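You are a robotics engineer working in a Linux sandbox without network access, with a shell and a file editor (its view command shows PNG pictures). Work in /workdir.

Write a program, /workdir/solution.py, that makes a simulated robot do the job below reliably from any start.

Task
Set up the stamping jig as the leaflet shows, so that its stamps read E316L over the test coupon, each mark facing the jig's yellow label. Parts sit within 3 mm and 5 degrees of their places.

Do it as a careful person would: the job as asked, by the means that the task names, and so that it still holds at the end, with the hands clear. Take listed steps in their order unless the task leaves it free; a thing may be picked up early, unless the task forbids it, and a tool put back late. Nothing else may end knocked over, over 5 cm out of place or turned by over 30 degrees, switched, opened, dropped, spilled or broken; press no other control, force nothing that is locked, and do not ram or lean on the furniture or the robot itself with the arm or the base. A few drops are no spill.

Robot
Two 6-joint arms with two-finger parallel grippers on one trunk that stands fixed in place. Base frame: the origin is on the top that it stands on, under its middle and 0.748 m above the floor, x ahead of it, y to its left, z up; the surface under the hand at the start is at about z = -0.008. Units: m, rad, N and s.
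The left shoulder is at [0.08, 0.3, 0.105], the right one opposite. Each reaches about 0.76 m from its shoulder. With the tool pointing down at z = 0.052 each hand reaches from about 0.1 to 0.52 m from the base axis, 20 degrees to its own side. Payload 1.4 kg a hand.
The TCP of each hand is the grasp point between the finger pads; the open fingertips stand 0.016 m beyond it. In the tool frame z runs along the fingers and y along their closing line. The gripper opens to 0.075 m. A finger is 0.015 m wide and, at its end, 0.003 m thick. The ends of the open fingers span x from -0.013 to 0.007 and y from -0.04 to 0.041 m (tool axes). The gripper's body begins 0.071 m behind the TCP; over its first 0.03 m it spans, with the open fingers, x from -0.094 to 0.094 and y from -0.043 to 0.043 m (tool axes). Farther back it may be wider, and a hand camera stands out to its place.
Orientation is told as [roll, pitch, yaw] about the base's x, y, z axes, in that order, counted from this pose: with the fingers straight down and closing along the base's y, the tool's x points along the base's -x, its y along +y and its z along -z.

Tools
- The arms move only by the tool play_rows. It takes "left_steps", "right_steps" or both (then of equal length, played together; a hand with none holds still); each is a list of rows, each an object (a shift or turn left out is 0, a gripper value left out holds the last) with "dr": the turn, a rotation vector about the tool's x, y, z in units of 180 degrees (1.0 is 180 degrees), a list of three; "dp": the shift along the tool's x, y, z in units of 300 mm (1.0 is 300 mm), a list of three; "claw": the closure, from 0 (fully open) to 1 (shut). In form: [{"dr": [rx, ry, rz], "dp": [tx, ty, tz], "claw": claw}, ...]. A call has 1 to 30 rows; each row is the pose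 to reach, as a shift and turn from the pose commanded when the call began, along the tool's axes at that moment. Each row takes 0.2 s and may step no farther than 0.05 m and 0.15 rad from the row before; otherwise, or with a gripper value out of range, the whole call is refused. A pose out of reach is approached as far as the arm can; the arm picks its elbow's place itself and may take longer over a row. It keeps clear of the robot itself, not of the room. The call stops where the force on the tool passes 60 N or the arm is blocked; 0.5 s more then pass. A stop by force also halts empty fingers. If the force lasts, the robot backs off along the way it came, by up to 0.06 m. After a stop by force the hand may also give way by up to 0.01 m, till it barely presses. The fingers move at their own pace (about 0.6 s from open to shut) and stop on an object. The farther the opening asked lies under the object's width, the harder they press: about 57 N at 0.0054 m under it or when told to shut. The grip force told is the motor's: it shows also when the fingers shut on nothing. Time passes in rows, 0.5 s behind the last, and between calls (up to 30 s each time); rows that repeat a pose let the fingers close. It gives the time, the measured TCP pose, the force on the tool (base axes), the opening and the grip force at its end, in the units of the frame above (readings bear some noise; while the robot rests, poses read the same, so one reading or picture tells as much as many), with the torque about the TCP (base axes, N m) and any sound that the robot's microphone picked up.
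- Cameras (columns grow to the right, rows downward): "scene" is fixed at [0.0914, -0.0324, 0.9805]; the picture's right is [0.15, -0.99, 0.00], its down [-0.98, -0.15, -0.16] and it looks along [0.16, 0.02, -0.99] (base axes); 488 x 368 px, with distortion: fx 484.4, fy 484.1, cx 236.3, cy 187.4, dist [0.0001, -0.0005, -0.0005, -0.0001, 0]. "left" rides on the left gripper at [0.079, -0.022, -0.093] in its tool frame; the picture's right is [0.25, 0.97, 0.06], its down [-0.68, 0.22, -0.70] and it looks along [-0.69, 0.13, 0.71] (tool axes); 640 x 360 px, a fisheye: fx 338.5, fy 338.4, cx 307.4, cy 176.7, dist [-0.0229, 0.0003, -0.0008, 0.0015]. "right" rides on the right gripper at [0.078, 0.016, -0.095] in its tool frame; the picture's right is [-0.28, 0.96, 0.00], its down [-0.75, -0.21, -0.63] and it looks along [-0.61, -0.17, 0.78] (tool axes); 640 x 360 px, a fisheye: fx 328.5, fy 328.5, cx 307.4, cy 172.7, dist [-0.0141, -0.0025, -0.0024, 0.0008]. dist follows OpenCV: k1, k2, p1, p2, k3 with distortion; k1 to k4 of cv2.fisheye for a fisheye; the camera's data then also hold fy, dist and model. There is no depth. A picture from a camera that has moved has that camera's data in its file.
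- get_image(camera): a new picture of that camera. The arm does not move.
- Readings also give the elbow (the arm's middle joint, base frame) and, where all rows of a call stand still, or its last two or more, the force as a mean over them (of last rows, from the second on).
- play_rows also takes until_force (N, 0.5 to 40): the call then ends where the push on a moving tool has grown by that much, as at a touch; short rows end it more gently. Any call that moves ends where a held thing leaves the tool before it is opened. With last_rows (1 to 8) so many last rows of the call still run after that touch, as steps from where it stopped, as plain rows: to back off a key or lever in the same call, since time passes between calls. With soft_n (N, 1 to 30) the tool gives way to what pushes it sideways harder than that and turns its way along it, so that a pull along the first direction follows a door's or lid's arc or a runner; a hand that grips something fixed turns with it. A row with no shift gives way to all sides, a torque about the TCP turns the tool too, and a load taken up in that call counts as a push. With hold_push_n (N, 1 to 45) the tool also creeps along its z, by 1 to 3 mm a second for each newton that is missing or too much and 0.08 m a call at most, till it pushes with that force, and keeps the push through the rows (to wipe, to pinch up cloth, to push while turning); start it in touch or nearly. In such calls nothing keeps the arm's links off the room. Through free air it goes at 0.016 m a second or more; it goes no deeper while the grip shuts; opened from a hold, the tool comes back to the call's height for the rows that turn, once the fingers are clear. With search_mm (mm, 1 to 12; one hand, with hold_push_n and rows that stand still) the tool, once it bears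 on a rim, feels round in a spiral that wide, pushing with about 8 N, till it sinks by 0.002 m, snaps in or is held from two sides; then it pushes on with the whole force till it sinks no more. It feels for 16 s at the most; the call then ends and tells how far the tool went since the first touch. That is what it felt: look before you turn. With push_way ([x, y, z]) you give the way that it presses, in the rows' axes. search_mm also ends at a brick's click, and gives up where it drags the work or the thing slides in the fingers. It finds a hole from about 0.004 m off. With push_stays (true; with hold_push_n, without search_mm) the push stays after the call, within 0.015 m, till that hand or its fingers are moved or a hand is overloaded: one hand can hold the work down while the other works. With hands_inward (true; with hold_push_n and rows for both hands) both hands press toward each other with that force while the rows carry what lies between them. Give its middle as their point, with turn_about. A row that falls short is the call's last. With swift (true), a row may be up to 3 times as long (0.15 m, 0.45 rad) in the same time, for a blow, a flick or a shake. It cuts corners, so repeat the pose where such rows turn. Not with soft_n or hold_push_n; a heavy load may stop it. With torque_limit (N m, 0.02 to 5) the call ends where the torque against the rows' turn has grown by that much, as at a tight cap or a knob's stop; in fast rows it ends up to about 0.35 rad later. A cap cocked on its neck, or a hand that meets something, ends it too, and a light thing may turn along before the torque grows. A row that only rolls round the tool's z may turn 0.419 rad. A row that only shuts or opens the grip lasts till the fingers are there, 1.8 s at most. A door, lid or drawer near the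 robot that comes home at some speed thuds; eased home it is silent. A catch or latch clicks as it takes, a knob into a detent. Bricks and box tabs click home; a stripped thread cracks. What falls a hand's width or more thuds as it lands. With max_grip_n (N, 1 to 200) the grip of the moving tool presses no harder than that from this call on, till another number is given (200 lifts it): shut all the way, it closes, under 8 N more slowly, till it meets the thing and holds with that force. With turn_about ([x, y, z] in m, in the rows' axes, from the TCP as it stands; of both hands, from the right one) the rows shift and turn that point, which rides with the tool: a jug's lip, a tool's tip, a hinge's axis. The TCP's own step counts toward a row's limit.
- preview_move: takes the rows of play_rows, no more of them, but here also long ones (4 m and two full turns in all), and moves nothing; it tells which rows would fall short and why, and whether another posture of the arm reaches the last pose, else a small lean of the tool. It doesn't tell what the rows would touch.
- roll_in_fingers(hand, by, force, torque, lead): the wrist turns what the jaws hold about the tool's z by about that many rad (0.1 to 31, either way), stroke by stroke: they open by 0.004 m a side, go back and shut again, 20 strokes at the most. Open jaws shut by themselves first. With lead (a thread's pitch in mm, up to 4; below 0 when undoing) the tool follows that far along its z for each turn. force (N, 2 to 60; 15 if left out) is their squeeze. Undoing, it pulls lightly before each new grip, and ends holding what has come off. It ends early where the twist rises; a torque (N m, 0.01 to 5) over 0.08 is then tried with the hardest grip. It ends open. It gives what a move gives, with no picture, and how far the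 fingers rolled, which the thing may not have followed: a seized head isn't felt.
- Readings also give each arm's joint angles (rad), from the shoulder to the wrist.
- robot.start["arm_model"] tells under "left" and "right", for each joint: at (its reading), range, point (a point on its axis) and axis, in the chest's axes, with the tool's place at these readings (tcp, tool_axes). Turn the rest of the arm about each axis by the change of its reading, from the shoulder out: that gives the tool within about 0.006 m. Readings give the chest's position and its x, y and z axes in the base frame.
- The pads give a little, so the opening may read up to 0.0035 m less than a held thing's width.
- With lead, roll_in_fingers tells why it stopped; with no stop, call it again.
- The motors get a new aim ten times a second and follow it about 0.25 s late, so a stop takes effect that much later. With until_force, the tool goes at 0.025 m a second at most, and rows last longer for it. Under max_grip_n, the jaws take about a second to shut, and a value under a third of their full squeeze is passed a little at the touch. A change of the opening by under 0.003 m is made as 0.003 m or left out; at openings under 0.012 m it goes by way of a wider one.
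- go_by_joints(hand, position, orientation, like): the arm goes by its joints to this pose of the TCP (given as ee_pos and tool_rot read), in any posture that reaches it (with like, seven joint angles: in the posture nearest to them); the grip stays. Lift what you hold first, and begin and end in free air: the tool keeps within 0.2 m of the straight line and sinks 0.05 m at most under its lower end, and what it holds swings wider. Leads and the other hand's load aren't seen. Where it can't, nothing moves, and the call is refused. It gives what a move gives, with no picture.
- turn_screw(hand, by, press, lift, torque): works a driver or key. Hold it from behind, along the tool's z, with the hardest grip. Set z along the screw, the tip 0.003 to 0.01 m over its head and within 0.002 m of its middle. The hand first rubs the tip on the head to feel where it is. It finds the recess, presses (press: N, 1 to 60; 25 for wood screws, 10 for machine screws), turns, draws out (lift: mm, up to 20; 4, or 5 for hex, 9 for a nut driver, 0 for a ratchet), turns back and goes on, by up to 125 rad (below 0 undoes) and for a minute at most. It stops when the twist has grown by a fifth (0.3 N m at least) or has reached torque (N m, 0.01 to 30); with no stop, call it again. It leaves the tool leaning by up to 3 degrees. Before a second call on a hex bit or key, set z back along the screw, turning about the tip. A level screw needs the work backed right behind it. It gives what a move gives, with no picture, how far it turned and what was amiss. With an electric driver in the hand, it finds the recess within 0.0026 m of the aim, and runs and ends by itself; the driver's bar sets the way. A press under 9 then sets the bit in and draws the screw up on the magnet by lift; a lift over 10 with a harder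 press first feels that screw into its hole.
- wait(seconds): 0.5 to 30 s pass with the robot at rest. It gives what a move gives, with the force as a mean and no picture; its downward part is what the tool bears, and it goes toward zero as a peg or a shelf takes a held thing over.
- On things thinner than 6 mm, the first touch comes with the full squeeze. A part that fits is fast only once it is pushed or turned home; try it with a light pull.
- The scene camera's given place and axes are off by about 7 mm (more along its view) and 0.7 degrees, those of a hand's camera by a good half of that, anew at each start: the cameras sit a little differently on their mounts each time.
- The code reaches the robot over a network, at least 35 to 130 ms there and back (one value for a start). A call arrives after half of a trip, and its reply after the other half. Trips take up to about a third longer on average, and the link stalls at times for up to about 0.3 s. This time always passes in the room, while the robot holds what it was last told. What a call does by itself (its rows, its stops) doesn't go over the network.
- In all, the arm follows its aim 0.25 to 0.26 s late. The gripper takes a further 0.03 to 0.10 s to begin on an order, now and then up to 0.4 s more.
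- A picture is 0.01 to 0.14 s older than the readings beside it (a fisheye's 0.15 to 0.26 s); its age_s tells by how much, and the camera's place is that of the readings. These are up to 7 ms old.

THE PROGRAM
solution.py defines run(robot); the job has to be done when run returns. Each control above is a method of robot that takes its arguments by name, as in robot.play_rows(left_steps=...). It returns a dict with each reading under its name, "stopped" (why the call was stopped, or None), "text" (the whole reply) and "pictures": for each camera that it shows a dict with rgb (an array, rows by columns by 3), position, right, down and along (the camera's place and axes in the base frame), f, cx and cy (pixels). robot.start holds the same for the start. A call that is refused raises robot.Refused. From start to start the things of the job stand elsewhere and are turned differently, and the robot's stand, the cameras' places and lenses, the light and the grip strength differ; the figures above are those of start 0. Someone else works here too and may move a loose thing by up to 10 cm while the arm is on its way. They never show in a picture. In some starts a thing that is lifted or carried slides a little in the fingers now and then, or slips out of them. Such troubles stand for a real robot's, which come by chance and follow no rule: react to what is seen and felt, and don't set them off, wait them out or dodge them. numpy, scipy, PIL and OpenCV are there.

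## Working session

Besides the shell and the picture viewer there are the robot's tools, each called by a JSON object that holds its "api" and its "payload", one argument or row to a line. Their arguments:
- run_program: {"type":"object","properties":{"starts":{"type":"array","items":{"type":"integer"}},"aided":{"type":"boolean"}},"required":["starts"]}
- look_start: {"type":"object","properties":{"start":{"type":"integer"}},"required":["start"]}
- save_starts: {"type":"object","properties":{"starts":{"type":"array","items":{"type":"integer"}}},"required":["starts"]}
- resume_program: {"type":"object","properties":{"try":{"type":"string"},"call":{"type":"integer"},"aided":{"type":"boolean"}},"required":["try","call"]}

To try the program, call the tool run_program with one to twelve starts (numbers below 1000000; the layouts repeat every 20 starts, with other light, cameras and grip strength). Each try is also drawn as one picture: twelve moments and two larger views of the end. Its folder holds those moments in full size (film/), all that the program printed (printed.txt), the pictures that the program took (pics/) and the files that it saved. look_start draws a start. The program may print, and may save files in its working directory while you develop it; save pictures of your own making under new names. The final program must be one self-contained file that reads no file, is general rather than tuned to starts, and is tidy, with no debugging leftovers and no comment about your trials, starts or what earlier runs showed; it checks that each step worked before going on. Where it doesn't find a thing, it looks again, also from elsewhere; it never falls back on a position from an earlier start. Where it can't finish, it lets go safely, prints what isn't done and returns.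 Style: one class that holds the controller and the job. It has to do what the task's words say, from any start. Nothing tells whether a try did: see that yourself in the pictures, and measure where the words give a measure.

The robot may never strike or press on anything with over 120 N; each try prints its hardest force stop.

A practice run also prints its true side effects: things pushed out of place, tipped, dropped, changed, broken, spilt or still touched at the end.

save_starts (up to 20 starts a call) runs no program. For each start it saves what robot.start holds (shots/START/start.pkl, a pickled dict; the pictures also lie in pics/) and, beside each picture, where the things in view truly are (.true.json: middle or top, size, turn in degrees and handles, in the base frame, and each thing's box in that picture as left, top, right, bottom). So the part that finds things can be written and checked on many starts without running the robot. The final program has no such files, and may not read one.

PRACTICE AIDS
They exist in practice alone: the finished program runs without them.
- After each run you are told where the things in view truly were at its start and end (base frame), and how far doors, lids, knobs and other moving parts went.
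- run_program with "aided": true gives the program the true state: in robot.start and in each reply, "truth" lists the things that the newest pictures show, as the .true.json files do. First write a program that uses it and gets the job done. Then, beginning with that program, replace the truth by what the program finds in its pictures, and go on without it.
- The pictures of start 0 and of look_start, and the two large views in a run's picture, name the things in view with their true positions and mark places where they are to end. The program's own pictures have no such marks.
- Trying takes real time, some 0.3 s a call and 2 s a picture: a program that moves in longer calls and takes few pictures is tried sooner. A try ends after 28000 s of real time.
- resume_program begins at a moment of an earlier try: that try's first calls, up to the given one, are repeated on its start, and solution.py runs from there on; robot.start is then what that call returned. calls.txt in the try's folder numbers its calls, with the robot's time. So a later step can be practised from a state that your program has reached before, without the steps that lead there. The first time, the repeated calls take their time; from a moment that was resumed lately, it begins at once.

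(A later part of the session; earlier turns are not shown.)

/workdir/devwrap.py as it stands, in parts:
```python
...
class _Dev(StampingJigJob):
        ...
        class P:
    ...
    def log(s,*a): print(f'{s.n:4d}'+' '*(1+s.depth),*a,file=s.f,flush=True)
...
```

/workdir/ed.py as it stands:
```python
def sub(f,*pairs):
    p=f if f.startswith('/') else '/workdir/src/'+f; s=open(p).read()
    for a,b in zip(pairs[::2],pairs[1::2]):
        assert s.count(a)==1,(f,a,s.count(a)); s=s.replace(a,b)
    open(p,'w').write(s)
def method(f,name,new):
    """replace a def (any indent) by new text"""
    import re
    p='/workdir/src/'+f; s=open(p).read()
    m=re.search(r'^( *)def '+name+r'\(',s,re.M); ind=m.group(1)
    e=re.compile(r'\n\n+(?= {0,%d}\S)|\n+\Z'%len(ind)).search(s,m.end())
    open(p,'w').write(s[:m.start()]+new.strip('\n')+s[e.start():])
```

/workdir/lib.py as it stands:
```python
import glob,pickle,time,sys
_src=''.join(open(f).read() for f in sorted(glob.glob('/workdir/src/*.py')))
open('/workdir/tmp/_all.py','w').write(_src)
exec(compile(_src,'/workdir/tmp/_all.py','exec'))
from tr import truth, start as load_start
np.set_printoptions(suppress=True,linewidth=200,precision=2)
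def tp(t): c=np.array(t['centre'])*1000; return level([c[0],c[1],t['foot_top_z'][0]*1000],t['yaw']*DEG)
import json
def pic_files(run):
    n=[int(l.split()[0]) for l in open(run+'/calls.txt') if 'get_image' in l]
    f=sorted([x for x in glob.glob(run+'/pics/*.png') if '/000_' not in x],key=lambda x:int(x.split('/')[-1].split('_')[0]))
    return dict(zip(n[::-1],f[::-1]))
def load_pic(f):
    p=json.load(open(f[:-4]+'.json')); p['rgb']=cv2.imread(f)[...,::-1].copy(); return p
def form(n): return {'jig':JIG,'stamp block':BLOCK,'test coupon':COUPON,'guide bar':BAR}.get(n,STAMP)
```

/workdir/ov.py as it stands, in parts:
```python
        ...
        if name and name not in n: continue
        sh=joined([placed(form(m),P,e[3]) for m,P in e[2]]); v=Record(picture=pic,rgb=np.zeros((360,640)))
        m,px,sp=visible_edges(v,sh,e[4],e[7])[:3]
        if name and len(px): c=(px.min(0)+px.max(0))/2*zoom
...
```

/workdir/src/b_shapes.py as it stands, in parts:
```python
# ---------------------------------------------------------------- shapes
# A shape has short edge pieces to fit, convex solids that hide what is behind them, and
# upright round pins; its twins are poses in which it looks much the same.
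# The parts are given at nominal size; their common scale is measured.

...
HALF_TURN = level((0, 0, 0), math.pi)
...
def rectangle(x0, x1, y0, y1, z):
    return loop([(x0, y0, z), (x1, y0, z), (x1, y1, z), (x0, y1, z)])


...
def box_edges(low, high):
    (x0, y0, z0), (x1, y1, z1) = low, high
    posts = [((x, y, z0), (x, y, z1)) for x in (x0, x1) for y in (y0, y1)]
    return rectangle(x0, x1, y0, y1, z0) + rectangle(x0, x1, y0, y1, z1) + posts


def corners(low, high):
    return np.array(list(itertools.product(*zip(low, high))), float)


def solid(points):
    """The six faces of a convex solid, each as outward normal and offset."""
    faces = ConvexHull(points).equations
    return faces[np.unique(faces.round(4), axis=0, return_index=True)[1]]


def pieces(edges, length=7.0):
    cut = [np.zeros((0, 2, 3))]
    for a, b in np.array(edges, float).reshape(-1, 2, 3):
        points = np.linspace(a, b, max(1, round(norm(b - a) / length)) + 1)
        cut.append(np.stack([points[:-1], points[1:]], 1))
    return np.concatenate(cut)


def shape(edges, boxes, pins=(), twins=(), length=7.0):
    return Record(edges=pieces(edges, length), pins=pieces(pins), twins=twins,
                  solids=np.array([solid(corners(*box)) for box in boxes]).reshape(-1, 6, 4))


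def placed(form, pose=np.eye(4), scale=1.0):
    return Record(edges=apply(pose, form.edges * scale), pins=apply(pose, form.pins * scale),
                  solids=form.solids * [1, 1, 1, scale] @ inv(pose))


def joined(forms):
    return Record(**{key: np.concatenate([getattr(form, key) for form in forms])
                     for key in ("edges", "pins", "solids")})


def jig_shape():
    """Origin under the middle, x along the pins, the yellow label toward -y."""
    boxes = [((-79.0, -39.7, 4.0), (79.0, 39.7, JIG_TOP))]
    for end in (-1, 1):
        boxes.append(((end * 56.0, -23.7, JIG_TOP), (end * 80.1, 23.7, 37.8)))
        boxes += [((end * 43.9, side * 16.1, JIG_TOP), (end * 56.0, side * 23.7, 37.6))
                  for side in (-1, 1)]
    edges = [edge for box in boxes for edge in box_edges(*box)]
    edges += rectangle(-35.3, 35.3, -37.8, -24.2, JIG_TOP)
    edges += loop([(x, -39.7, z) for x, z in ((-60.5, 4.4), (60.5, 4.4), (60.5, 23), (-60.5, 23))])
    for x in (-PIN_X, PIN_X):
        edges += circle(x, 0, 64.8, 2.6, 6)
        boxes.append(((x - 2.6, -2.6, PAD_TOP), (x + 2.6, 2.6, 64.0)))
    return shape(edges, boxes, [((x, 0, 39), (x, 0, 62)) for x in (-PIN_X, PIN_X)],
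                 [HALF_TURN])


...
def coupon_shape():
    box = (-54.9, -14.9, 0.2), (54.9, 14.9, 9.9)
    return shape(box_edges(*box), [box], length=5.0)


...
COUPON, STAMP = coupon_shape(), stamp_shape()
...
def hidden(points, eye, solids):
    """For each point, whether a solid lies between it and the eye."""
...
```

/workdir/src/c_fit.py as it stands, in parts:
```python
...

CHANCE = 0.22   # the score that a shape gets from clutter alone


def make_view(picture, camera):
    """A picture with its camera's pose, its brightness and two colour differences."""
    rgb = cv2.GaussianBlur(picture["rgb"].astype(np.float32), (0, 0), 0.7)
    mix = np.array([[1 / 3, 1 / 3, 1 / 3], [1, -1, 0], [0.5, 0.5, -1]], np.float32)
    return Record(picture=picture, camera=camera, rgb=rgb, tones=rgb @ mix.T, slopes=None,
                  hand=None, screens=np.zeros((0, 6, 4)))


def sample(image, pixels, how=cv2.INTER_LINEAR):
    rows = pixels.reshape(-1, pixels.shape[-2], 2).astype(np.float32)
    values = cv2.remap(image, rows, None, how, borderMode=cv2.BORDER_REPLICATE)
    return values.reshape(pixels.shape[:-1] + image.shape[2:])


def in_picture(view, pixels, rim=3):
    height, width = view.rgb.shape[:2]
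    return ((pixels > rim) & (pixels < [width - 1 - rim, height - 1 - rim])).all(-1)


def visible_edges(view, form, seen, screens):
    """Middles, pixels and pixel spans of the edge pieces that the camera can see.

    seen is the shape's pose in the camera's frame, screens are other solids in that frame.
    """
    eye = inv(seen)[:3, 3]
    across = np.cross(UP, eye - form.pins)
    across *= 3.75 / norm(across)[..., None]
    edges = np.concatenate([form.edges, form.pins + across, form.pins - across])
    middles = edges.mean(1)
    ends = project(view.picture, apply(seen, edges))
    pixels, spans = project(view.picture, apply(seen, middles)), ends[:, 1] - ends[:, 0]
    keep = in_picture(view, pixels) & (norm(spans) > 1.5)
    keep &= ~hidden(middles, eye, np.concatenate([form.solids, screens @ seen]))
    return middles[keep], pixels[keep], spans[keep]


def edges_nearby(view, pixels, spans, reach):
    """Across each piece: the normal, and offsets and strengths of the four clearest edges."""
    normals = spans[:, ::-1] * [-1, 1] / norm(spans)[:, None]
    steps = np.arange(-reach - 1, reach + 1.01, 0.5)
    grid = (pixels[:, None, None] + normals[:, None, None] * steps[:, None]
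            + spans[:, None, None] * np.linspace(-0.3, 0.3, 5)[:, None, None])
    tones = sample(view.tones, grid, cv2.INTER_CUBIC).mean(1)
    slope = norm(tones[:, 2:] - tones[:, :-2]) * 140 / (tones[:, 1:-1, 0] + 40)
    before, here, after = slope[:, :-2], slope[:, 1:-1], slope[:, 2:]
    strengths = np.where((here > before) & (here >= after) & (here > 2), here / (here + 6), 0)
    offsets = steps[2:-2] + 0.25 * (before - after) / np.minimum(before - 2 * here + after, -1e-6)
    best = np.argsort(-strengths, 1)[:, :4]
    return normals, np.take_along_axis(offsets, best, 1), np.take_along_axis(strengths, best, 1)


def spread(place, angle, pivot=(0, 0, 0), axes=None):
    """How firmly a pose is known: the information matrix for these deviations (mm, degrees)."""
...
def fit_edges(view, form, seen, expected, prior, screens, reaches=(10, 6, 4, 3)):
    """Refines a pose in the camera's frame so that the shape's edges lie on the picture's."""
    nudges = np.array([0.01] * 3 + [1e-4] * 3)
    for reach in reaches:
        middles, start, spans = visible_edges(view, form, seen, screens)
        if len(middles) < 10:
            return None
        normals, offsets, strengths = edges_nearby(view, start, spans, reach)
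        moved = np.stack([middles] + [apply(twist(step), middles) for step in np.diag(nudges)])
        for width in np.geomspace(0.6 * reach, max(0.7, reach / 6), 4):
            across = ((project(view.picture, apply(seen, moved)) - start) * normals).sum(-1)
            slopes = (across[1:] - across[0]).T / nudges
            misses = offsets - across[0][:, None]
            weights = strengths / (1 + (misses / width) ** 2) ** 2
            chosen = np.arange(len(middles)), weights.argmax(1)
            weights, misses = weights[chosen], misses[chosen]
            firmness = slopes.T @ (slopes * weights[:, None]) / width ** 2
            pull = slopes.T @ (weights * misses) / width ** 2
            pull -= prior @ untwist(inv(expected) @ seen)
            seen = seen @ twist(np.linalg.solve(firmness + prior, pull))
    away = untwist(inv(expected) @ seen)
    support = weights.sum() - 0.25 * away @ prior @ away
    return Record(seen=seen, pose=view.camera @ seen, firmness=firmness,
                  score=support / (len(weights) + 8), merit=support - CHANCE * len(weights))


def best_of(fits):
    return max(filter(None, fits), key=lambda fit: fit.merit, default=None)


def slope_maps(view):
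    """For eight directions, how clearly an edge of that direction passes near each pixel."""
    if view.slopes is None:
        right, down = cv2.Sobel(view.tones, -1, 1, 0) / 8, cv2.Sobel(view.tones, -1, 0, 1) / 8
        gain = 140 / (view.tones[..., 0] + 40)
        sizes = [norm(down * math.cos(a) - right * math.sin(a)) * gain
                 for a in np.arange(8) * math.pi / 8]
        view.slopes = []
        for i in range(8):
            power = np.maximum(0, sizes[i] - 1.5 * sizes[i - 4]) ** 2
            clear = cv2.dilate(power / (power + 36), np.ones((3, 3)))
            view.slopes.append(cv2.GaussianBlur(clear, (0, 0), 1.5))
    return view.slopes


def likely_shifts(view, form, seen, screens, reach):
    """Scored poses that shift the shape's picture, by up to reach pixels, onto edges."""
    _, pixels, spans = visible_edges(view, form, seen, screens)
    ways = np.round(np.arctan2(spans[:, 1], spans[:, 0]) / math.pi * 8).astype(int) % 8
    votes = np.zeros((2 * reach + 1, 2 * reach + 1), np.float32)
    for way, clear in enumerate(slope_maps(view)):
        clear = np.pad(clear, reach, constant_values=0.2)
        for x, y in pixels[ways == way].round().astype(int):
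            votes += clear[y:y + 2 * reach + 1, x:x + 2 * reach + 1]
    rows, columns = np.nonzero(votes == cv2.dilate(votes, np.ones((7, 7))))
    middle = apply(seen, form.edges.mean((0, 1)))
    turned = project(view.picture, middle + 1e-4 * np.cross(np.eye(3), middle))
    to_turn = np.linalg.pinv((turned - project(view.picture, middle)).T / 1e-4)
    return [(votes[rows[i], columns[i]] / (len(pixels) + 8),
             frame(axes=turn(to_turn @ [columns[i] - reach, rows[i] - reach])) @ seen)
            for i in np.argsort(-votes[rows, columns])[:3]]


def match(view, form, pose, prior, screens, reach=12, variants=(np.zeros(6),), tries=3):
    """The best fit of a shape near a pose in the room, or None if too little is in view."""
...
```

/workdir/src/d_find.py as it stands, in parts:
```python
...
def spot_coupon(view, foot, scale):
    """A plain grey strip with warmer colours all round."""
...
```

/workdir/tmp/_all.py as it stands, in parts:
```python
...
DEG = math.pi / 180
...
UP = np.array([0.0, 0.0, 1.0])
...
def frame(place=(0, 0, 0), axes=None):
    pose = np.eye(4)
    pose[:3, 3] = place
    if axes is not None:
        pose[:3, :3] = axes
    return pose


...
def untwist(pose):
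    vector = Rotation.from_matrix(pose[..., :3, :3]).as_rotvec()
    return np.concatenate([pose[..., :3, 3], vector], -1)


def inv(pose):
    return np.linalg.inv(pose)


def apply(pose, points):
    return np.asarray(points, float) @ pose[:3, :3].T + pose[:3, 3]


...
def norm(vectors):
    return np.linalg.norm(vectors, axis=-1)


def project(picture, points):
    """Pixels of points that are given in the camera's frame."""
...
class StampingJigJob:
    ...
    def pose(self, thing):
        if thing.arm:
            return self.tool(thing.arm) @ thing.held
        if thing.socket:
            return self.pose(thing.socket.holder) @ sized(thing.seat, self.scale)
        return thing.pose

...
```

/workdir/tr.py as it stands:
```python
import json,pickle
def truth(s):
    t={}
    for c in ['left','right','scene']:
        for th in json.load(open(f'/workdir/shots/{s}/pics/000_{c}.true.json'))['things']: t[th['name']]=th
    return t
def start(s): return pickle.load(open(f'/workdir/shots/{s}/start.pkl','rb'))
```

```bash
cd /workdir && for r in 010_start1 010_start5; do n=$(grep -n "STOP" runs/$r/log.txt | head -1 | cut -d: -f1); sed -n "$((n-12)),$((n+6))p" runs/$r/log.txt | cut -c1-200; echo; done; tail -42 runs/010_start2/log.txt | cut -c1-170
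```

```text
 499  PICK stamp E
 504   see stamp block 0.47  [ 0.7  2.2 -1.3  0.  -0.3 -0. ]
 504   seat stamp E 0.42 [-0.2  0.2 -0.   0.1 -0.1 -2.4]
 507   see stamp block 0.46  [ 1.   1.7  0.1  0.2 -0.1  0.1]
 507   seat stamp E 0.41 [-0.5  0.3  0.1  0.2  0.  -2.2]
 508   settle True 1 [-0.9 -1.9 -5.8  0.2  0.3 -0.3] -> [ 0.3  0.2 -0.3 -0.1 -0.1  0. ] droop [ 1.  0.  1. -3. -2.  2.]
 510   see stamp block 0.44  [-0.6 -0.5  0.7 -0.  -0.1  0. ]
 510   seat stamp E 0.39 [-0.7  0.3  0.3  0.2  0.1 -2.6]
 511   settle True 1 [-1.1  1.2 -0.  -0.3 -0.1 -0.2] -> [ 0.5 -0.2  0.1  0.3  0.4 -0.1] droop [-1. -1.  2. -4. -1. -0.]
 514   load [0.31, 0.37] [ 1.5  0.3 -2.5 -0.3 -0.8  0.2] foot [ 0.3  0.8 -2.3] open 11.8
 514  plan stamp E ('right', 1.2, 'hole 0', 1, 'tilt', -9, 'k', 0) 0.0
 514  PUT stamp E hole 0
 515   !!STOP play_rows stopped in row 6 (right hand): the held thing left the tool; the commanded pose is now the measured one 0]] | stopped in row 6 (right hand): the held thing left the tool; the c
 515  !! put failed
 516  LOCATE stamp E
 520  Traceback (most recent call last):
  File "solution.py", line 1423, in run
    try: j.run()
         ~~~~~^^

 248   seat guide bar 0.42 [0.4 0.4 1.8 1.5 0.2 0.5]
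 248   seat stamp E 0.33 [ 0.1 -0.3  0.3 -0.7 -0.1  0.9]
 248  plan stamp 3 ('right', 3.9, 'hole 1', 0, 'tilt', 10, 'k', 2) 0.1
 248  PICK stamp 3
 251   see stamp block 0.47  [ 2.  -0.1 -1.2 -0.1 -0.4  0.2]
 251   seat stamp 3 0.46 [ 0.4 -0.2  0.  -0.  -0.2 -0.7]
 254   see stamp block 0.41  [-0.4  1.2  0.3  0.1  0.2  0.3]
 254   seat stamp 3 0.44 [ 0.6 -0.4  0.3 -0.2 -0.3  0.2]
 255   settle True 1 [ 0.7  0.2 -4.6 -0.3  0.   0.9] -> [ 0.3  0.6 -1.2  0.1 -0.   0.2] droop [-1.  1. -3.  2. -0. -0.]
 257   see stamp block 0.41  [ 0.5 -1.2  0.3 -0.1 -0.  -0.3]
 257   seat stamp 3 0.43 [ 0.7 -0.6  0.5 -0.4 -0.3  0. ]
 258   settle True 1 [ 0.1  0.1 -1.5  0.3 -0.1 -0.4] -> [-0.4  0.4 -0.6  0.3 -0.8  0.1] droop [-0.  0.  0.  1.  0. -0.]
 260   !!STOP play_rows stopped in row 14 (right hand): the held thing left the tool; the commanded pose is now the measured one 0]] | stopped in row 14 (right hand): the held thing left the tool; the
 260  !! pick failed
 261  LOCATE stamp 3
 266  Traceback (most recent call last):
  File "solution.py", line 1423, in run
    try: j.run()
         ~~~~~^^

 488   see jig 0.44  [ 1.5 -0.9  1.5 -0.2  0.  -0.3]
 488   !!seat guide bar None [-0.3  0.4  0.4 -0.6 -0.3 -0.4]
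 488  !! put failed
 488  plan stamp 6 ('right', 3.7, 'hole 3', 0, 'tilt', -12, 'k', 0) 0.0
 488  PUT stamp 6 hole 3
 490   see jig 0.43  [-0.2  1.3  0.6  0.   0.1 -0. ]
 490   !!seat guide bar 0.26 [-0.3  0.4  0.4 -0.6 -0.3 -0.4]
 490  !! put failed
 490  plan stamp 6 ('right', 4.0, 'slot 0', 3, 'tilt', -12, 'k', 0) 1.1
 490  PUT stamp 6 slot 0
 493   see stamp block 0.51  [ 1.4  0.1  2.4 -0.1  0.4 -0.1]
 493   load [0.47, 0.52] [ 0.5 -0.4  4.4 -0.4  0.   0.6] foot [0.5 0.4 4.4] open 11.0
 496   see stamp block 0.47  [-3.2  2.4 -2.2  0.4 -0.  -0. ]
 496   load [0.41, 0.4] [ 0.1 -0.1 -0.3 -0.1  0.1  0.2] foot [ 0.2  0.1 -0.3] open 11.0
 498   settle True 1 [ 1.  -0.3 -0.2  0.1  0.  -0.1] -> [-0.  -0.4 -0.2  0.1  0.2  0.6] droop [ 4. -6. -0. -5.  2.  3.]
 499   see stamp block 0.51  [-0.5  0.2 -0.6  0.   0.   0. ]
 499   load [0.44, 0.43] [ 0.  -0.  -0.2  0.   0.1  0.2] foot [ 0.1  0.  -0.2] open 11.0
 500   LOWER stamp 6 29.5 [-0.  -0.2 -0.1  0.1  0.2  0.4] -> [ -0.7  -1.5 -28.   -0.3   0.3   0.4] F [0.1, -0.2, -0.2]
 501   see stamp block 0.49  [-0.   0.3  0.4 -0.2  0.  -0. ]
 501   load [0.48, 0.48] [-0.  -0.  -0.1  0.   0.1  0.1] foot [ 0.   0.  -0.1] open 11.0
 505   see stamp block 0.47  [ 0.1 -0.6 -0.9  0.2  0.1 -0.1]
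 505   seat stamp 6 0.53 [-0.   0.2  0.2 -0.2  0.1  0.2]
 505  plan stamp 6 ('right', 2.9, 'hole 3', 1, 'tilt', -15, 'k', -1) 0.2
 505  PICK stamp 6
 507   see stamp block 0.47  [ 0.6  0.4 -0.   0.1 -0.2  0.3]
 507   seat stamp 6 0.43 [-0.2  0.3  0.3 -0.3  0.4 -1.6]
 510   see stamp block 0.47  [-2.4 -0.4 -0.2 -0.1  0.5 -0.4]
 510   seat stamp 6 0.45 [-0.4  0.4  0.4 -0.4  0.4 -4.2]
 511   settle True 1 [-3.2  0.8 -6.4 -1.4  0.4 -2.4] -> [-0.9 -0.2 -1.4 -0.2  0.3 -0.2] droop [ 3. -2.  6. -5.  3.  3.]
 513   see stamp block 0.45  [ 1.6  0.8  1.2 -0.1 -0.3  0. ]
 513   seat stamp 6 0.42 [-0.5  0.3  0.3 -0.3  0.2 -7.5]
 514   settle True 1 [-0.5 -1.3 -0.2 -0.7  0.1 -3.1] -> [-1.   0.1 -0.1 -0.3 -0.1  0.1] droop [ 4. -0.  4. -4.  5.  3.]
 517   load [0.32, 0.33] [-0.  -0.1 -0.2 -0.   0.2 -0.1] foot [ 0.3 -0.  -0.3] open 11.0
 519  stamp 3 hole 1 [100.  20.  70.  25.] 0.6
 519  stamp 8 slot 1 [ 97.  29. 100.  28.] 0.49
 519  stamp 6 None [ 37.  81.  31. 100.] 0.67
 519  stamp 7 slot 3 [ 60.  -6. 100. -20.] 0.62
 519  stamp E hole 0 [100.  33.  61.  28.] 0.47
 519  stamp 1 hole 2 [100. -22.  76. -16.] 0.68
 519  stamp 0 slot 6 [100.  30. 100.  30.] 0.6
 519  stamp L slot 7 [100.   9.  17.   5.] 0.49
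 519  cpu 66
```

```bash
cd /workdir && grep -h "LOWER\|!!" runs/010_start2/log.txt | cut -c1-150 | head -40; python3 ov.py '010_start2' 2 1.2 "488" "490" "513" "499"
```

```text
 153   LOWER test coupon 13.8 [ -8.5 -17.    1.1  -0.3   0.  -26.2] -> [ -8.6 -17.2  -2.3   0.   -0.2 -26.2] F [0.5, -0.7, 5.5]
 199   LOWER test coupon 13.8 [-0.3  0.3  0.1  0.  -0.5  0.1] -> [ -0.3   0.3 -11.9  -0.   -0.5   0.2] F [0.5, -1.3, -0.5]
 238   LOWER guide bar 30.5 [ 0.1  0.1 -1.1 -0.4  0.3  0.1] -> [ -0.3   0.  -27.4  -0.4   0.5   0.2] F [0.3, -1.0, -1.4]
 292   LOWER stamp E 23.7 [ 0.  -0.8 -0.4  1.   0.4  0.3] -> [ -0.7   1.8 -23.4   1.5   0.5   0.4] F [0.3, 2.0, 0.7]
 344   LOWER stamp 3 23.7 [ 0.1  0.2 -0.4  0.7 -1.6 -0.5] -> [ 0.   0.3 -3.2 -0.5 -3.  -0.5] F [-0.4, -0.4, 8.3]
 348   LOWER stamp 3 23.7 [-0.  -0.2 -0.   0.1 -0.3 -0. ] -> [-0.3  0.  -2.5 -0.8 -1.4 -0. ] F [0.6, 0.6, 9.4]
 353   LOWER stamp 3 23.7 [ 0.3 -0.1 -0.3  0.1 -0.2  1.4] -> [ 0.1  0.  -3.1 -0.8 -1.4  1.4] F [-0.3, -0.1, 8.9]
 378   LOWER stamp 3 23.7 [-0.   0.  -0.8  1.7 -1.2 -0.2] -> [  1.1   0.3 -21.8   1.7  -1.5  -0.2] F [1.0, 1.0, 2.7]
 388   !!seat stamp 1 0.24 [-0.2  0.5  0.4  0.5 -0.1 -5.2]
 388  !! pick failed
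 412   LOWER stamp 1 23.7 [ 0.2  0.3 -0.2  0.   0.4  0.5] -> [ -0.3   0.8 -23.5   0.    0.4   0.5] F [0.6, 1.1, 2.1]
 484   LOWER stamp 6 23.7 [-0.1 -0.3 -0.7 -0.  -1.8 -0.4] -> [  2.3  -1.6 -23.3  -0.2  -2.1  -0.4] F [1.3, 2.5, 0.2]
 485   !!load [None, None] [ 0. -0.  0.  0.  0. -0.] foot [0. 0. 0.] open 11.0
 485  !! put failed
 488   !!seat guide bar None [-0.3  0.4  0.4 -0.6 -0.3 -0.4]
 488  !! put failed
 490   !!seat guide bar 0.26 [-0.3  0.4  0.4 -0.6 -0.3 -0.4]
 490  !! put failed
 500   LOWER stamp 6 29.5 [-0.  -0.2 -0.1  0.1  0.2  0.4] -> [ -0.7  -1.5 -28.   -0.3   0.3   0.4] F [0.1, -0.2, -0.2]
```

View /workdir/tmp/a.png

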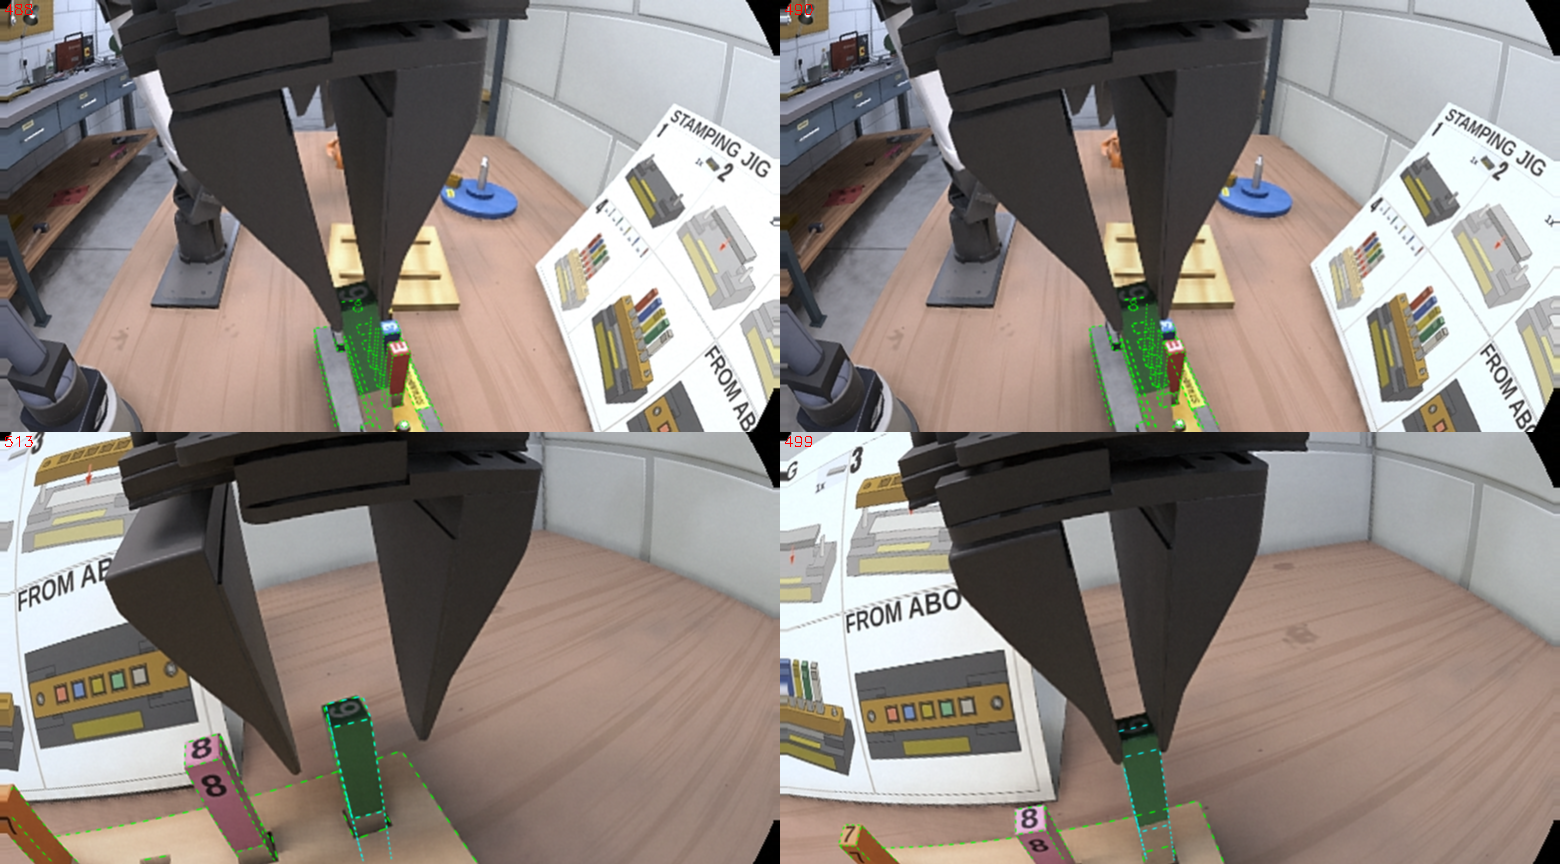

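```bash
cd /workdir && grep -n "coupon\|load" runs/010_start0/log.txt | head -24 | cut -c1-140; python3 ov.py '010_start1' 3 1.5 "63:coupon" "68:coupon" "74:coupon" "84:coupon" "108:coupon" "150:coupon"
```

```text
20:  42  LOCATE test coupon
21:  47   recognise test coupon [0.51, 0.32, 0.08, 0.13] [225.2 267.    7.2   4.2  -7.   99.2]
22:  49   recognise test coupon [0.53, 0.51, 0.19, 0.15, 0.43] [223.5 267.    6.3   5.   -7.1  99.3]
23:  49  plan test coupon ('left', 1.2, 'pocket', 2, 'tilt', 0, 'k', 2) 0.1
24:  49  PICK test coupon
25:  51   see test coupon 0.45 0.54 [-0.1 -1.   0.6 -0.3  0.3  0.2]
26:  55   see test coupon 0.4 0.59 [-2.6  0.3  0.4 -2.2  1.8 -0. ]
28:  58   see test coupon 0.38 0.47 [  -6.3 -239.5  -13.3    8.7    6.1   79.9]
30:  58  plan test coupon ('left', 1.3, 'pocket', 2, 'tilt', -5, 'k', 2) 0.1
31:  58  PICK test coupon
32:  62   see test coupon 0.07 0.28 [-30.  179.3 -10.6  -0.8  -2.1  82.5]
34:  62  plan test coupon ('left', 1.5, 'pocket', 2, 'tilt', 0, 'k', 2) 0.1
35:  62  PICK test coupon
36:  64   see test coupon 0.15 0.52 [-12.6   0.8  -9.6   3.   -6.4  10.5]
37:  67   see test coupon 0.34 0.35 [-0.2 -2.2 -0.3 -3.1  0.   0.7]
39:  71   see test coupon 0.38 0.51 [-32.3  30.7   1.5   0.7  10.1   3.6]
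41:  71  plan test coupon ('left', 1.6, 'pocket', 2, 'tilt', 0, 'k', 2) 0.1
42:  71  PICK test coupon
43:  74   see test coupon 0.31 0.4 [ 0.1  2.2 -1.5  0.1  0.9  0.2]
44:  77   see test coupon 0.31 0.47 [-137.4 -299.     1.5   -0.9    1.7   12.9]
46:  77  plan test coupon ('left', 1.2, 'pocket', 0, 'tilt', 0, 'k', 0) 0.1
47:  77  PICK test coupon
48:  80   see test coupon 0.09 0.53 [ 3.5 14.8  7.9  4.   6.1 -9.2]
49:  84   see test coupon 0.36 0.51 [ 2.2 -0.4  1.3  1.9 -2.8 -0.4]
```

View /workdir/tmp/a.png

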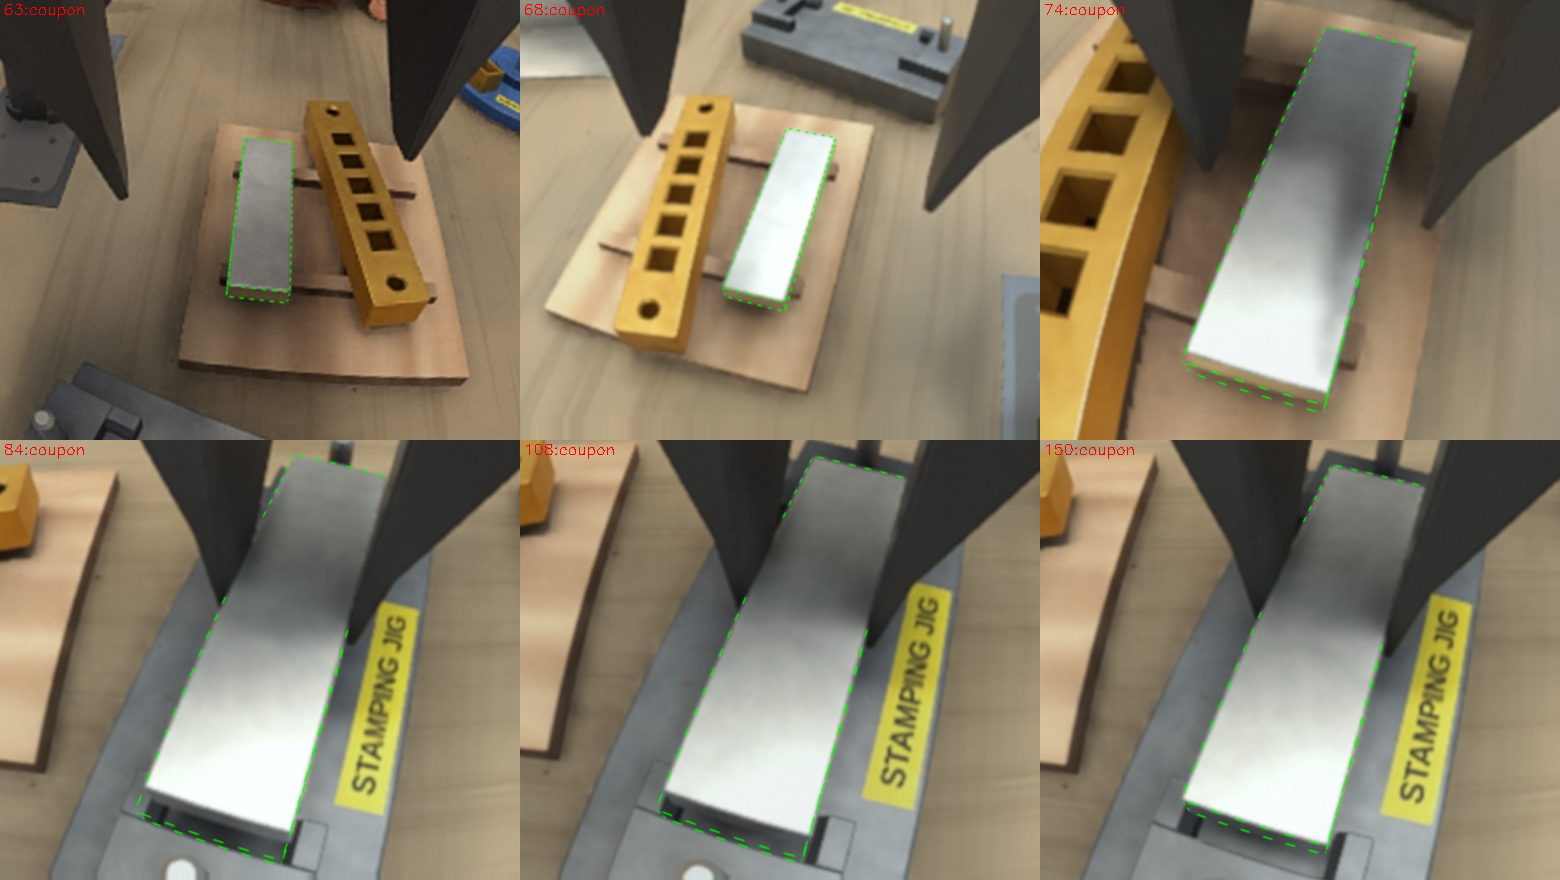

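```bash
cd /workdir && cp -r src tmp/src_v1 && python3 - <<'E'
from ed import *
sub('b_shapes.py',
'''# A shape has short edge pieces to fit, convex solids that hide what is behind them, and
# upright round pins; its twins are poses in which it looks much the same.
''','''# A shape has edges, upright round pins and rims (the outline of a plain face), all cut into short
# pieces, and convex solids that hide what is behind them. Its twins are poses that look alike.
''',
'''def shape(edges, boxes, pins=(), twins=(), length=7.0):
    return Record(edges=pieces(edges, length), pins=pieces(pins), twins=twins,
                  solids=np.array([solid(corners(*box)) for box in boxes]).reshape(-1, 6, 4))''',
'''def shape(edges, boxes, pins=(), rims=(), twins=(), length=7.0):
    return Record(edges=pieces(edges, length), pins=pieces(pins), rims=pieces(rims, length),
                  solids=np.array([solid(corners(*box)) for box in boxes]).reshape(-1, 6, 4),
                  twins=twins)''',
'''                  solids=form.solids * [1, 1, 1, scale] @ inv(pose))''',
'''                  rims=apply(pose, form.rims * scale),
                  solids=form.solids * [1, 1, 1, scale] @ inv(pose))''',
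'("edges", "pins", "solids")','("edges", "pins", "rims", "solids")',
'''                 [HALF_TURN])''','''                 twins=[HALF_TURN])''',
'''    return shape(box_edges(*box), [box], length=5.0)''',
'''    return shape([], [box], rims=rectangle(-54.9, 54.9, -14.9, 14.9, 9.9), length=4.0)''')
method('c_fit.py','visible_edges','''
def visible_edges(view, form, seen, screens):
    """The pieces that the camera can see: middles, pixels, pixel spans and which are rims.

    seen is the shape's pose in the camera's frame, screens are other solids in that frame.
    """
    eye = inv(seen)[:3, 3]
    across = np.cross(UP, eye - form.pins)
    across *= 3.75 / norm(across)[..., None]
    edges = np.concatenate([form.rims, form.edges, form.pins + across, form.pins - across])
    middles = edges.mean(1)
    ends = project(view.picture, apply(seen, edges))
    pixels, spans = project(view.picture, apply(seen, middles)), ends[:, 1] - ends[:, 0]
    keep = in_picture(view.picture, pixels) & (norm(spans) > 1.5)
    keep[keep] = ~hidden(middles[keep], eye, np.concatenate([form.solids, screens @ seen]))
    return middles[keep], pixels[keep], spans[keep], np.flatnonzero(keep) < len(form.rims)
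''')
method('c_fit.py','in_picture','''
def in_picture(picture, pixels, margin=3):
    height, width = picture["rgb"].shape[:2]
    return ((pixels > margin) & (pixels < [width - 1 - margin, height - 1 - margin])).all(-1)
''')
method('c_fit.py','edges_nearby','''
def edges_nearby(view, pixels, spans, rims, reach):
    """Across each piece: the normal, and offsets and strengths of the four clearest edges."""
    normals = spans[:, ::-1] * [-1, 1] / norm(spans)[:, None]
    steps = np.arange(-reach - 1 - 24 * rims.any(), reach + 1.01, 0.5)
    grid = (pixels[:, None, None] + normals[:, None, None] * steps[:, None]
            + spans[:, None, None] * np.linspace(-0.3, 0.3, 5)[:, None, None])
    tones = sample(view.tones, grid, cv2.INTER_CUBIC).mean(1)
    slope = norm(tones[:, 2:] - tones[:, :-2]) * 140 / (tones[:, 1:-1, 0] + 40)
    before, here, after, steps = slope[:, :-2], slope[:, 1:-1], slope[:, 2:], steps[2:-2]
    peaks = np.where((here > before) & (here >= after) & (here > 2), here, 0)
    on_face = rims[:, None] & (steps > -reach - 2 * norm(spans)[:, None])
    farther_in = np.pad(np.maximum.accumulate(peaks * on_face, 1), ((0, 0), (5, 0)))[:, :-5]
    strengths = (steps > -reach - 0.1) * peaks / (peaks + 6) / (1 + (farther_in / 10) ** 4)
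    offsets = steps + 0.25 * (before - after) / np.minimum(before - 2 * here + after, -1e-6)
    best = np.argsort(-strengths, 1)[:, :4]
    return normals, np.take_along_axis(offsets, best, 1), np.take_along_axis(strengths, best, 1)
''')
sub('c_fit.py','middles, start, spans = visible_edges','middles, start, spans, rims = visible_edges','edges_nearby(view, start, spans, reach)','edges_nearby(view, start, spans, rims, reach)',
'_, pixels, spans = visible_edges','_, pixels, spans, _ = visible_edges',
'view.slopes.append(cv2.GaussianBlur(clear, (0, 0), 1.5))','clear = cv2.GaussianBlur(clear, (0, 0), 1.5)\n            view.slopes.append(np.pad(clear, WIDEST_REACH, constant_values=0.2))',
'''        clear = np.pad(clear, reach, constant_values=0.2)
        for x, y in pixels[ways == way].round().astype(int):''','''        for x, y in pixels[ways == way].round().astype(int) + WIDEST_REACH - reach:''',
'CHANCE = 0.22   # the score that a shape gets from clutter alone\n','CHANCE = 0.22       # the score that a shape gets from clutter alone\nWIDEST_REACH = 36   # pixels\n')
sub('d_find.py','in_picture(view, pixels)','in_picture(view.picture, pixels)')
sub('/workdir/ov.py',"v=Record(picture=pic,rgb=np.zeros((360,640)))","pic['rgb']=np.zeros((360,640)); v=Record(picture=pic)")
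E
cat > t7.py <<'E'
from lib import *
# replay coupon fits with the rim model
for run in sys.argv[1:]:
    run='runs/'+run; F=pickle.load(open(run+'/fits.pkl','rb')); P=pic_files(run); out=[]
    ids=list(dict.fromkeys(e[0] for e in F if e[1]=='test coupon'))[:16]
    for i in ids:
        e=max([e for e in F if e[0]==i and e[1]=='test coupon'][:2],key=lambda e:e[5]); pic=load_pic(P[int(i.split('_')[0])]); v=make_view(pic,e[8]); v.screens=e[7]; v.hand='left'
        def widely(pose):
            eye=apply(inv(pose),v.camera[:3,3])
            var=[np.r_[eye*n,0,p*DEG,y*DEG] for n in(-.1,-.05,0,.05,.1) for y in(-8,-4,0,4,8) for p in(-7,0,7)]
            return match(v,placed(COUPON,scale=e[3]),pose,spread(18,(3,6,8)),v.screens,reach=36,variants=var)
        t=time.time(); fs=[widely(p) for p in [e[8]@e[4]]+[g.pose for g in spot_coupon(v,12,e[3])]]; b=best_of(fs)
        if not b: continue
        u=untwist(b.pose); far=[f.score for f in fs if f and norm((f.pose-b.pose)[:3,3])>10]
        print(i,round(e[5],2),round(b.score,2),'other',round(max(far+[0]),2),u[:3].round(1),Rotation.from_matrix(b.pose[:3,:3]).as_euler('xyz',degrees=True).round(1),'cam',b.seen[:3,3].round(1),round(time.time()-t,1))
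        out.append(e[:4]+(b.seen,b.score+1)+e[6:])
    pickle.dump(out,open(run+'/fits2.pkl','wb'))
E
python3 t7.py 010_start1 010_start0
```

```text
/workdir/tmp/_all.py:401: RuntimeWarning: Mean of empty slice.
  middle = apply(seen, form.edges.mean((0, 1)))
numpy/_core/_methods.py:136: RuntimeWarning: invalid value encountered in divide
  ret = um.true_divide(
Traceback (most recent call last):
  File "/workdir/t7.py", line 12, in <module>
    t=time.time(); fs=[widely(p) for p in [e[8]@e[4]]+[g.pose for g in spot_coupon(v,12,e[3])]]; b=best_of(fs)
                       ~~~~~~^^^
  File "/workdir/t7.py", line 11, in widely
    return match(v,placed(COUPON,scale=e[3]),pose,spread(18,(3,6,8)),v.screens,reach=36,variants=var)
  File "/workdir/tmp/_all.py", line 413, in match
    for start in likely_shifts(view, form, expected @ twist(step), screens, reach)]
                 ~~~~~~~~~~~~~^^^^^^^^^^^^^^^^^^^^^^^^^^^^^^^^^^^^^^^^^^^^^^^^^^^^
  File "/workdir/tmp/_all.py", line 403, in likely_shifts
    to_turn = np.linalg.pinv((turned - project(view.picture, middle)).T / 1e-4)
numpy.linalg.LinAlgError: SVD did not converge
```

```bash
cd /workdir && python3 - <<'E'
from ed import *
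sub('c_fit.py','''    _, pixels, spans, _ = visible_edges(view, form, seen, screens)
''','''    middles, pixels, spans, _ = visible_edges(view, form, seen, screens)
    if len(middles) == 0:
        return []
''','form.edges.mean((0, 1))','middles.mean(0)')
E
python3 t7.py 010_start1 010_start0
```

```text
048_left 0.51 0.56 other 0.25 [229.9 181.6  18.3] [-2.4 -1.8 85.4] cam [ 34.8 -28.  289.9] 0.6
050_left 0.54 0.59 other 0.14 [229.1 181.2  17.7] [-1.7 -0.2 84.2] cam [ 28.2 -31.8 278.3] 0.5
053_left 0.09 0.11 other 0.08 [456.9 386.3  31.8] [-0.   2.3 55.7] cam [ -5.5 -12.9 284.9] 0.5
055_left 0.1 0.08 other 0.06 [433.4 390.3  12. ] [ 0.4  0.7 66.2] cam [ 13.8 -44.2 282. ] 0.5
057_left 0.09 0.1 other 0.08 [421.4 402.9   2.3] [-0.7  3.  67.6] cam [ 26.5 -48.7 285.7] 0.5
061_right 0.54 0.57 other 0.16 [235.7 177.5  23.7] [-1.1 -0.5 84.5] cam [ 72.4 126.  384.7] 0.5
063_right 0.52 0.53 other 0.18 [233.2 182.5  17.4] [ 0.3  0.1 84.4] cam [  4.  -28.  303.5] 0.6
068_left 0.39 0.62 other 0.3 [227.8 184.9  18.2] [-0.1 -1.4 84.9] cam [ 22.  -40.5 279.4] 0.5
071_left 0.39 0.45 other 0.15 [230.8 180.1  18.6] [-0.4 -0.3 84.5] cam [ 14.3 -20.5 161.6] 0.5
074_left 0.38 0.44 other 0.07 [229.6 178.2  18.3] [-0.1  0.  84.4] cam [  9.2  -5.1 140.5] 0.4
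079_left 0.38 0.46 other 0.26 [227.4 180.5  39.8] [ 1.5 -0.1 84.1] cam [ 10.8  -5.9 136.7] 0.5
082_left 0.4 0.47 other 0.32 [152.6  42.7 145.2] [ -1.7  -2.5 -37.5] cam [ 10.7  -6.  136.1] 0.6
084_left 0.37 0.41 other 0.31 [211.6   8.3  54. ] [  0.4  -0.3 -22.4] cam [ 11.2  -6.  136.4] 0.5
087_left 0.42 0.49 other 0.56 [ 253.  -144.5  -21. ] [ -2.3  -0.3 169. ] cam [-127.5   -2.   234.3] 0.5
108_left 0.43 0.5 other 0.55 [ 252.1 -144.7  -21.2] [ -1.4  -0.7 168.9] cam [-128.7    0.4  238.1] 0.5
129_left 0.38 0.56 other 0.35 [213.2  10.6  41.9] [  0.3   2.5 -22. ] cam [ 11.2  -6.  136.7] 0.5
047_left 0.51 0.64 other 0.25 [224.8 266.8   7.7] [ -2.3  -7.7 100.1] cam [ 42.8 -70.3 276. ] 0.6
049_left 0.53 0.66 other 0.16 [223.3 266.9   6.5] [-1.8 -7.3 99.6] cam [ 26.4 -69.5 270. ] 0.6
051_left 0.54 0.66 other 0.29 [224.2 266.9   7.3] [-2.1 -7.2 99.9] cam [ 27.7 -73.8 274.8] 0.5
055_left 0.59 0.61 other 0.21 [223.9 266.    8.2] [-2.8 -4.3 99.5] cam [  7.8 -43.3 163.9] 0.5
058_left 0.47 0.54 other 0.43 [223.9 263.4   8. ] [-1.5 -6.2 99.6] cam [  8.5 -24.6 141.7] 0.5
062_left 0.21 0.45 other 0.52 [465.9  31.4  20.9] [-0.9  2.  96.9] cam [-235.8 -117.3  232.8] 0.5
064_left 0.47 0.59 other 0.26 [222.8 263.3   7. ] [ -0.4  -2.8 103.6] cam [267.1 101.  327.9] 0.5
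067_left 0.35 0.29 other 0.09 [502.8 121.  -24.1] [  1.6  -9.4 -81.1] cam [ 13.2 -67.3 208.5] 0.5
071_left 0.43 0.33 other 0.19 [493.2 142.4  11.6] [  0.7  -7.6 -83.6] cam [  0.9 -12.5 145.9] 0.5
074_left 0.35 0.48 other 0.32 [231.  259.5  13.5] [ -1.2  -3.8 104. ] cam [251.4 123.8 334.7] 0.5
077_left 0.4 0.5 other 0.32 [231.5 255.4   9.1] [ -1.4  -1.4 109.9] cam [245.8  93.2 287.7] 0.5
080_left 0.52 0.66 other 0.11 [224.4 266.7   6.8] [  2.3   7.8 -79.9] cam [ 13.9 -63.6 278.3] 0.6
084_left 0.51 0.58 other 0.21 [223.  268.1   9.9] [-0.1 -3.3 99.5] cam [  6.3 -40.  160.8] 0.5
087_left 0.46 0.55 other 0.2 [223.8 263.7   7.9] [-1.5 -6.2 99.7] cam [  8.5 -23.5 140.9] 0.5
091_left 0.35 0.58 other 0.05 [221.6 264.5  29.1] [-0.9 -7.4 99.9] cam [  8.9 -23.6 139. ] 0.5
095_left 0.29 0.44 other 0.33 [205.8  -2.1 128.8] [-3.   0.9 -6.9] cam [  9.3 -24.1 140.3] 0.6
```

```bash
cd /workdir && cat > t8.py <<'E'
from lib import *
import collections
rows=[]
for run in ['009_start0','010_start1','010_start2','010_start5']:
    run='runs/'+run; F=pickle.load(open(run+'/fits.pkl','rb')); P=pic_files(run); best={}
    for e in F:
        k=e[0],e[1]
        if e[5]>0.33 and (k not in best or e[5]>best[k][5]): best[k]=e
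    S=collections.defaultdict(list)
    for (i,n),e in best.items():
        pic=load_pic(P[int(i.split('_')[0])]); v=make_view(pic,e[8])
        for m,Q in e[2]:
            if 'from' in m: continue
            seen=e[4]@Q
            pts={'jig':[(x,y,28.2) for x in(-33,33) for y in(-35,-31,-27)],'stamp block':[(x,0,30.2) for x in range(-80,81,20)],'test coupon':[(x,y,10.1) for x in(-40,-20,0,20,40) for y in(-8,8)],'guide bar':[(x,y,20) for x in(-54,-30,0,30,54) for y in(-11,11)]}.get(m) or [(x,y,z) for x,y in((6,0),(-6,0),(0,6),(0,-6)) for z in(44,52,60)]
            pts=apply(seen,np.array(pts)*e[3]); sol=np.concatenate([e[7]]+[placed(form(a),e[4]@b,e[3]).solids for a,b in e[2]])
            px=project(pic,pts); ok=in_picture(pic,px)&~hidden(pts,np.zeros(3),sol)
            if ok.sum()>2: S[m,i.split('_')[1]].append(np.median(sample(v.rgb,px[ok]),0))
    for k in sorted(S):
        a=np.array(S[k]); a=a[np.linspace(0,len(a)-1,24).astype(int)]; a=a[np.argsort(a.sum(1))]
        rows.append((k[0],run[-6:]+k[1][0],a))
rows.sort(key=lambda r:r[:2]); im=np.full((14*((len(rows)+1)//2),1100,3),255,np.uint8); h=(len(rows)+1)//2
for j,(n,r,a) in enumerate(rows):
    x0=550*(j//h); y=14*(j%h); cv2.putText(im,n+' '+r,(x0,y+11),0,.4,(0,0,0))
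    for k,c in enumerate(a): im[y:y+13,x0+160+16*k:x0+176+16*k]=c[::-1]
cv2.imwrite('tmp/a.png',im)
for n in sorted({r[0] for r in rows}):
    L=np.log(np.concatenate([r[2] for r in rows if r[0]==n])+10); h=np.c_[L[:,0]-L[:,1],L[:,1]-L[:,2]]
    print(n,np.percentile(h,[10,50,90],axis=0).T.ravel())
E
python3 t8.py
```

```text
guide bar [0.18 0.25 0.46 0.36 0.66 0.77]
jig [0.01 0.1  0.19 0.61 0.88 1.08]
stamp 0 [ 0.23  0.34  0.42 -0.19 -0.16 -0.12]
stamp 1 [0.15 0.19 0.31 0.52 0.8  1.36]
stamp 3 [-0.22 -0.05  0.03 -0.33 -0.2  -0.13]
stamp 6 [-0.24 -0.15 -0.09  0.31  0.63  0.69]
stamp 7 [0.33 0.5  0.74 0.3  0.63 1.15]
stamp 8 [ 0.35  0.42  0.64 -0.12  0.05  0.22]
stamp E [ 0.53  0.68  1.21 -0.05  0.26  0.91]
stamp L [0.07 0.12 0.21 0.04 0.16 0.28]
stamp block [0.14 0.18 0.29 0.15 0.28 0.54]
test coupon [-0.02  0.05  0.23 -0.02  0.06  0.41]
```

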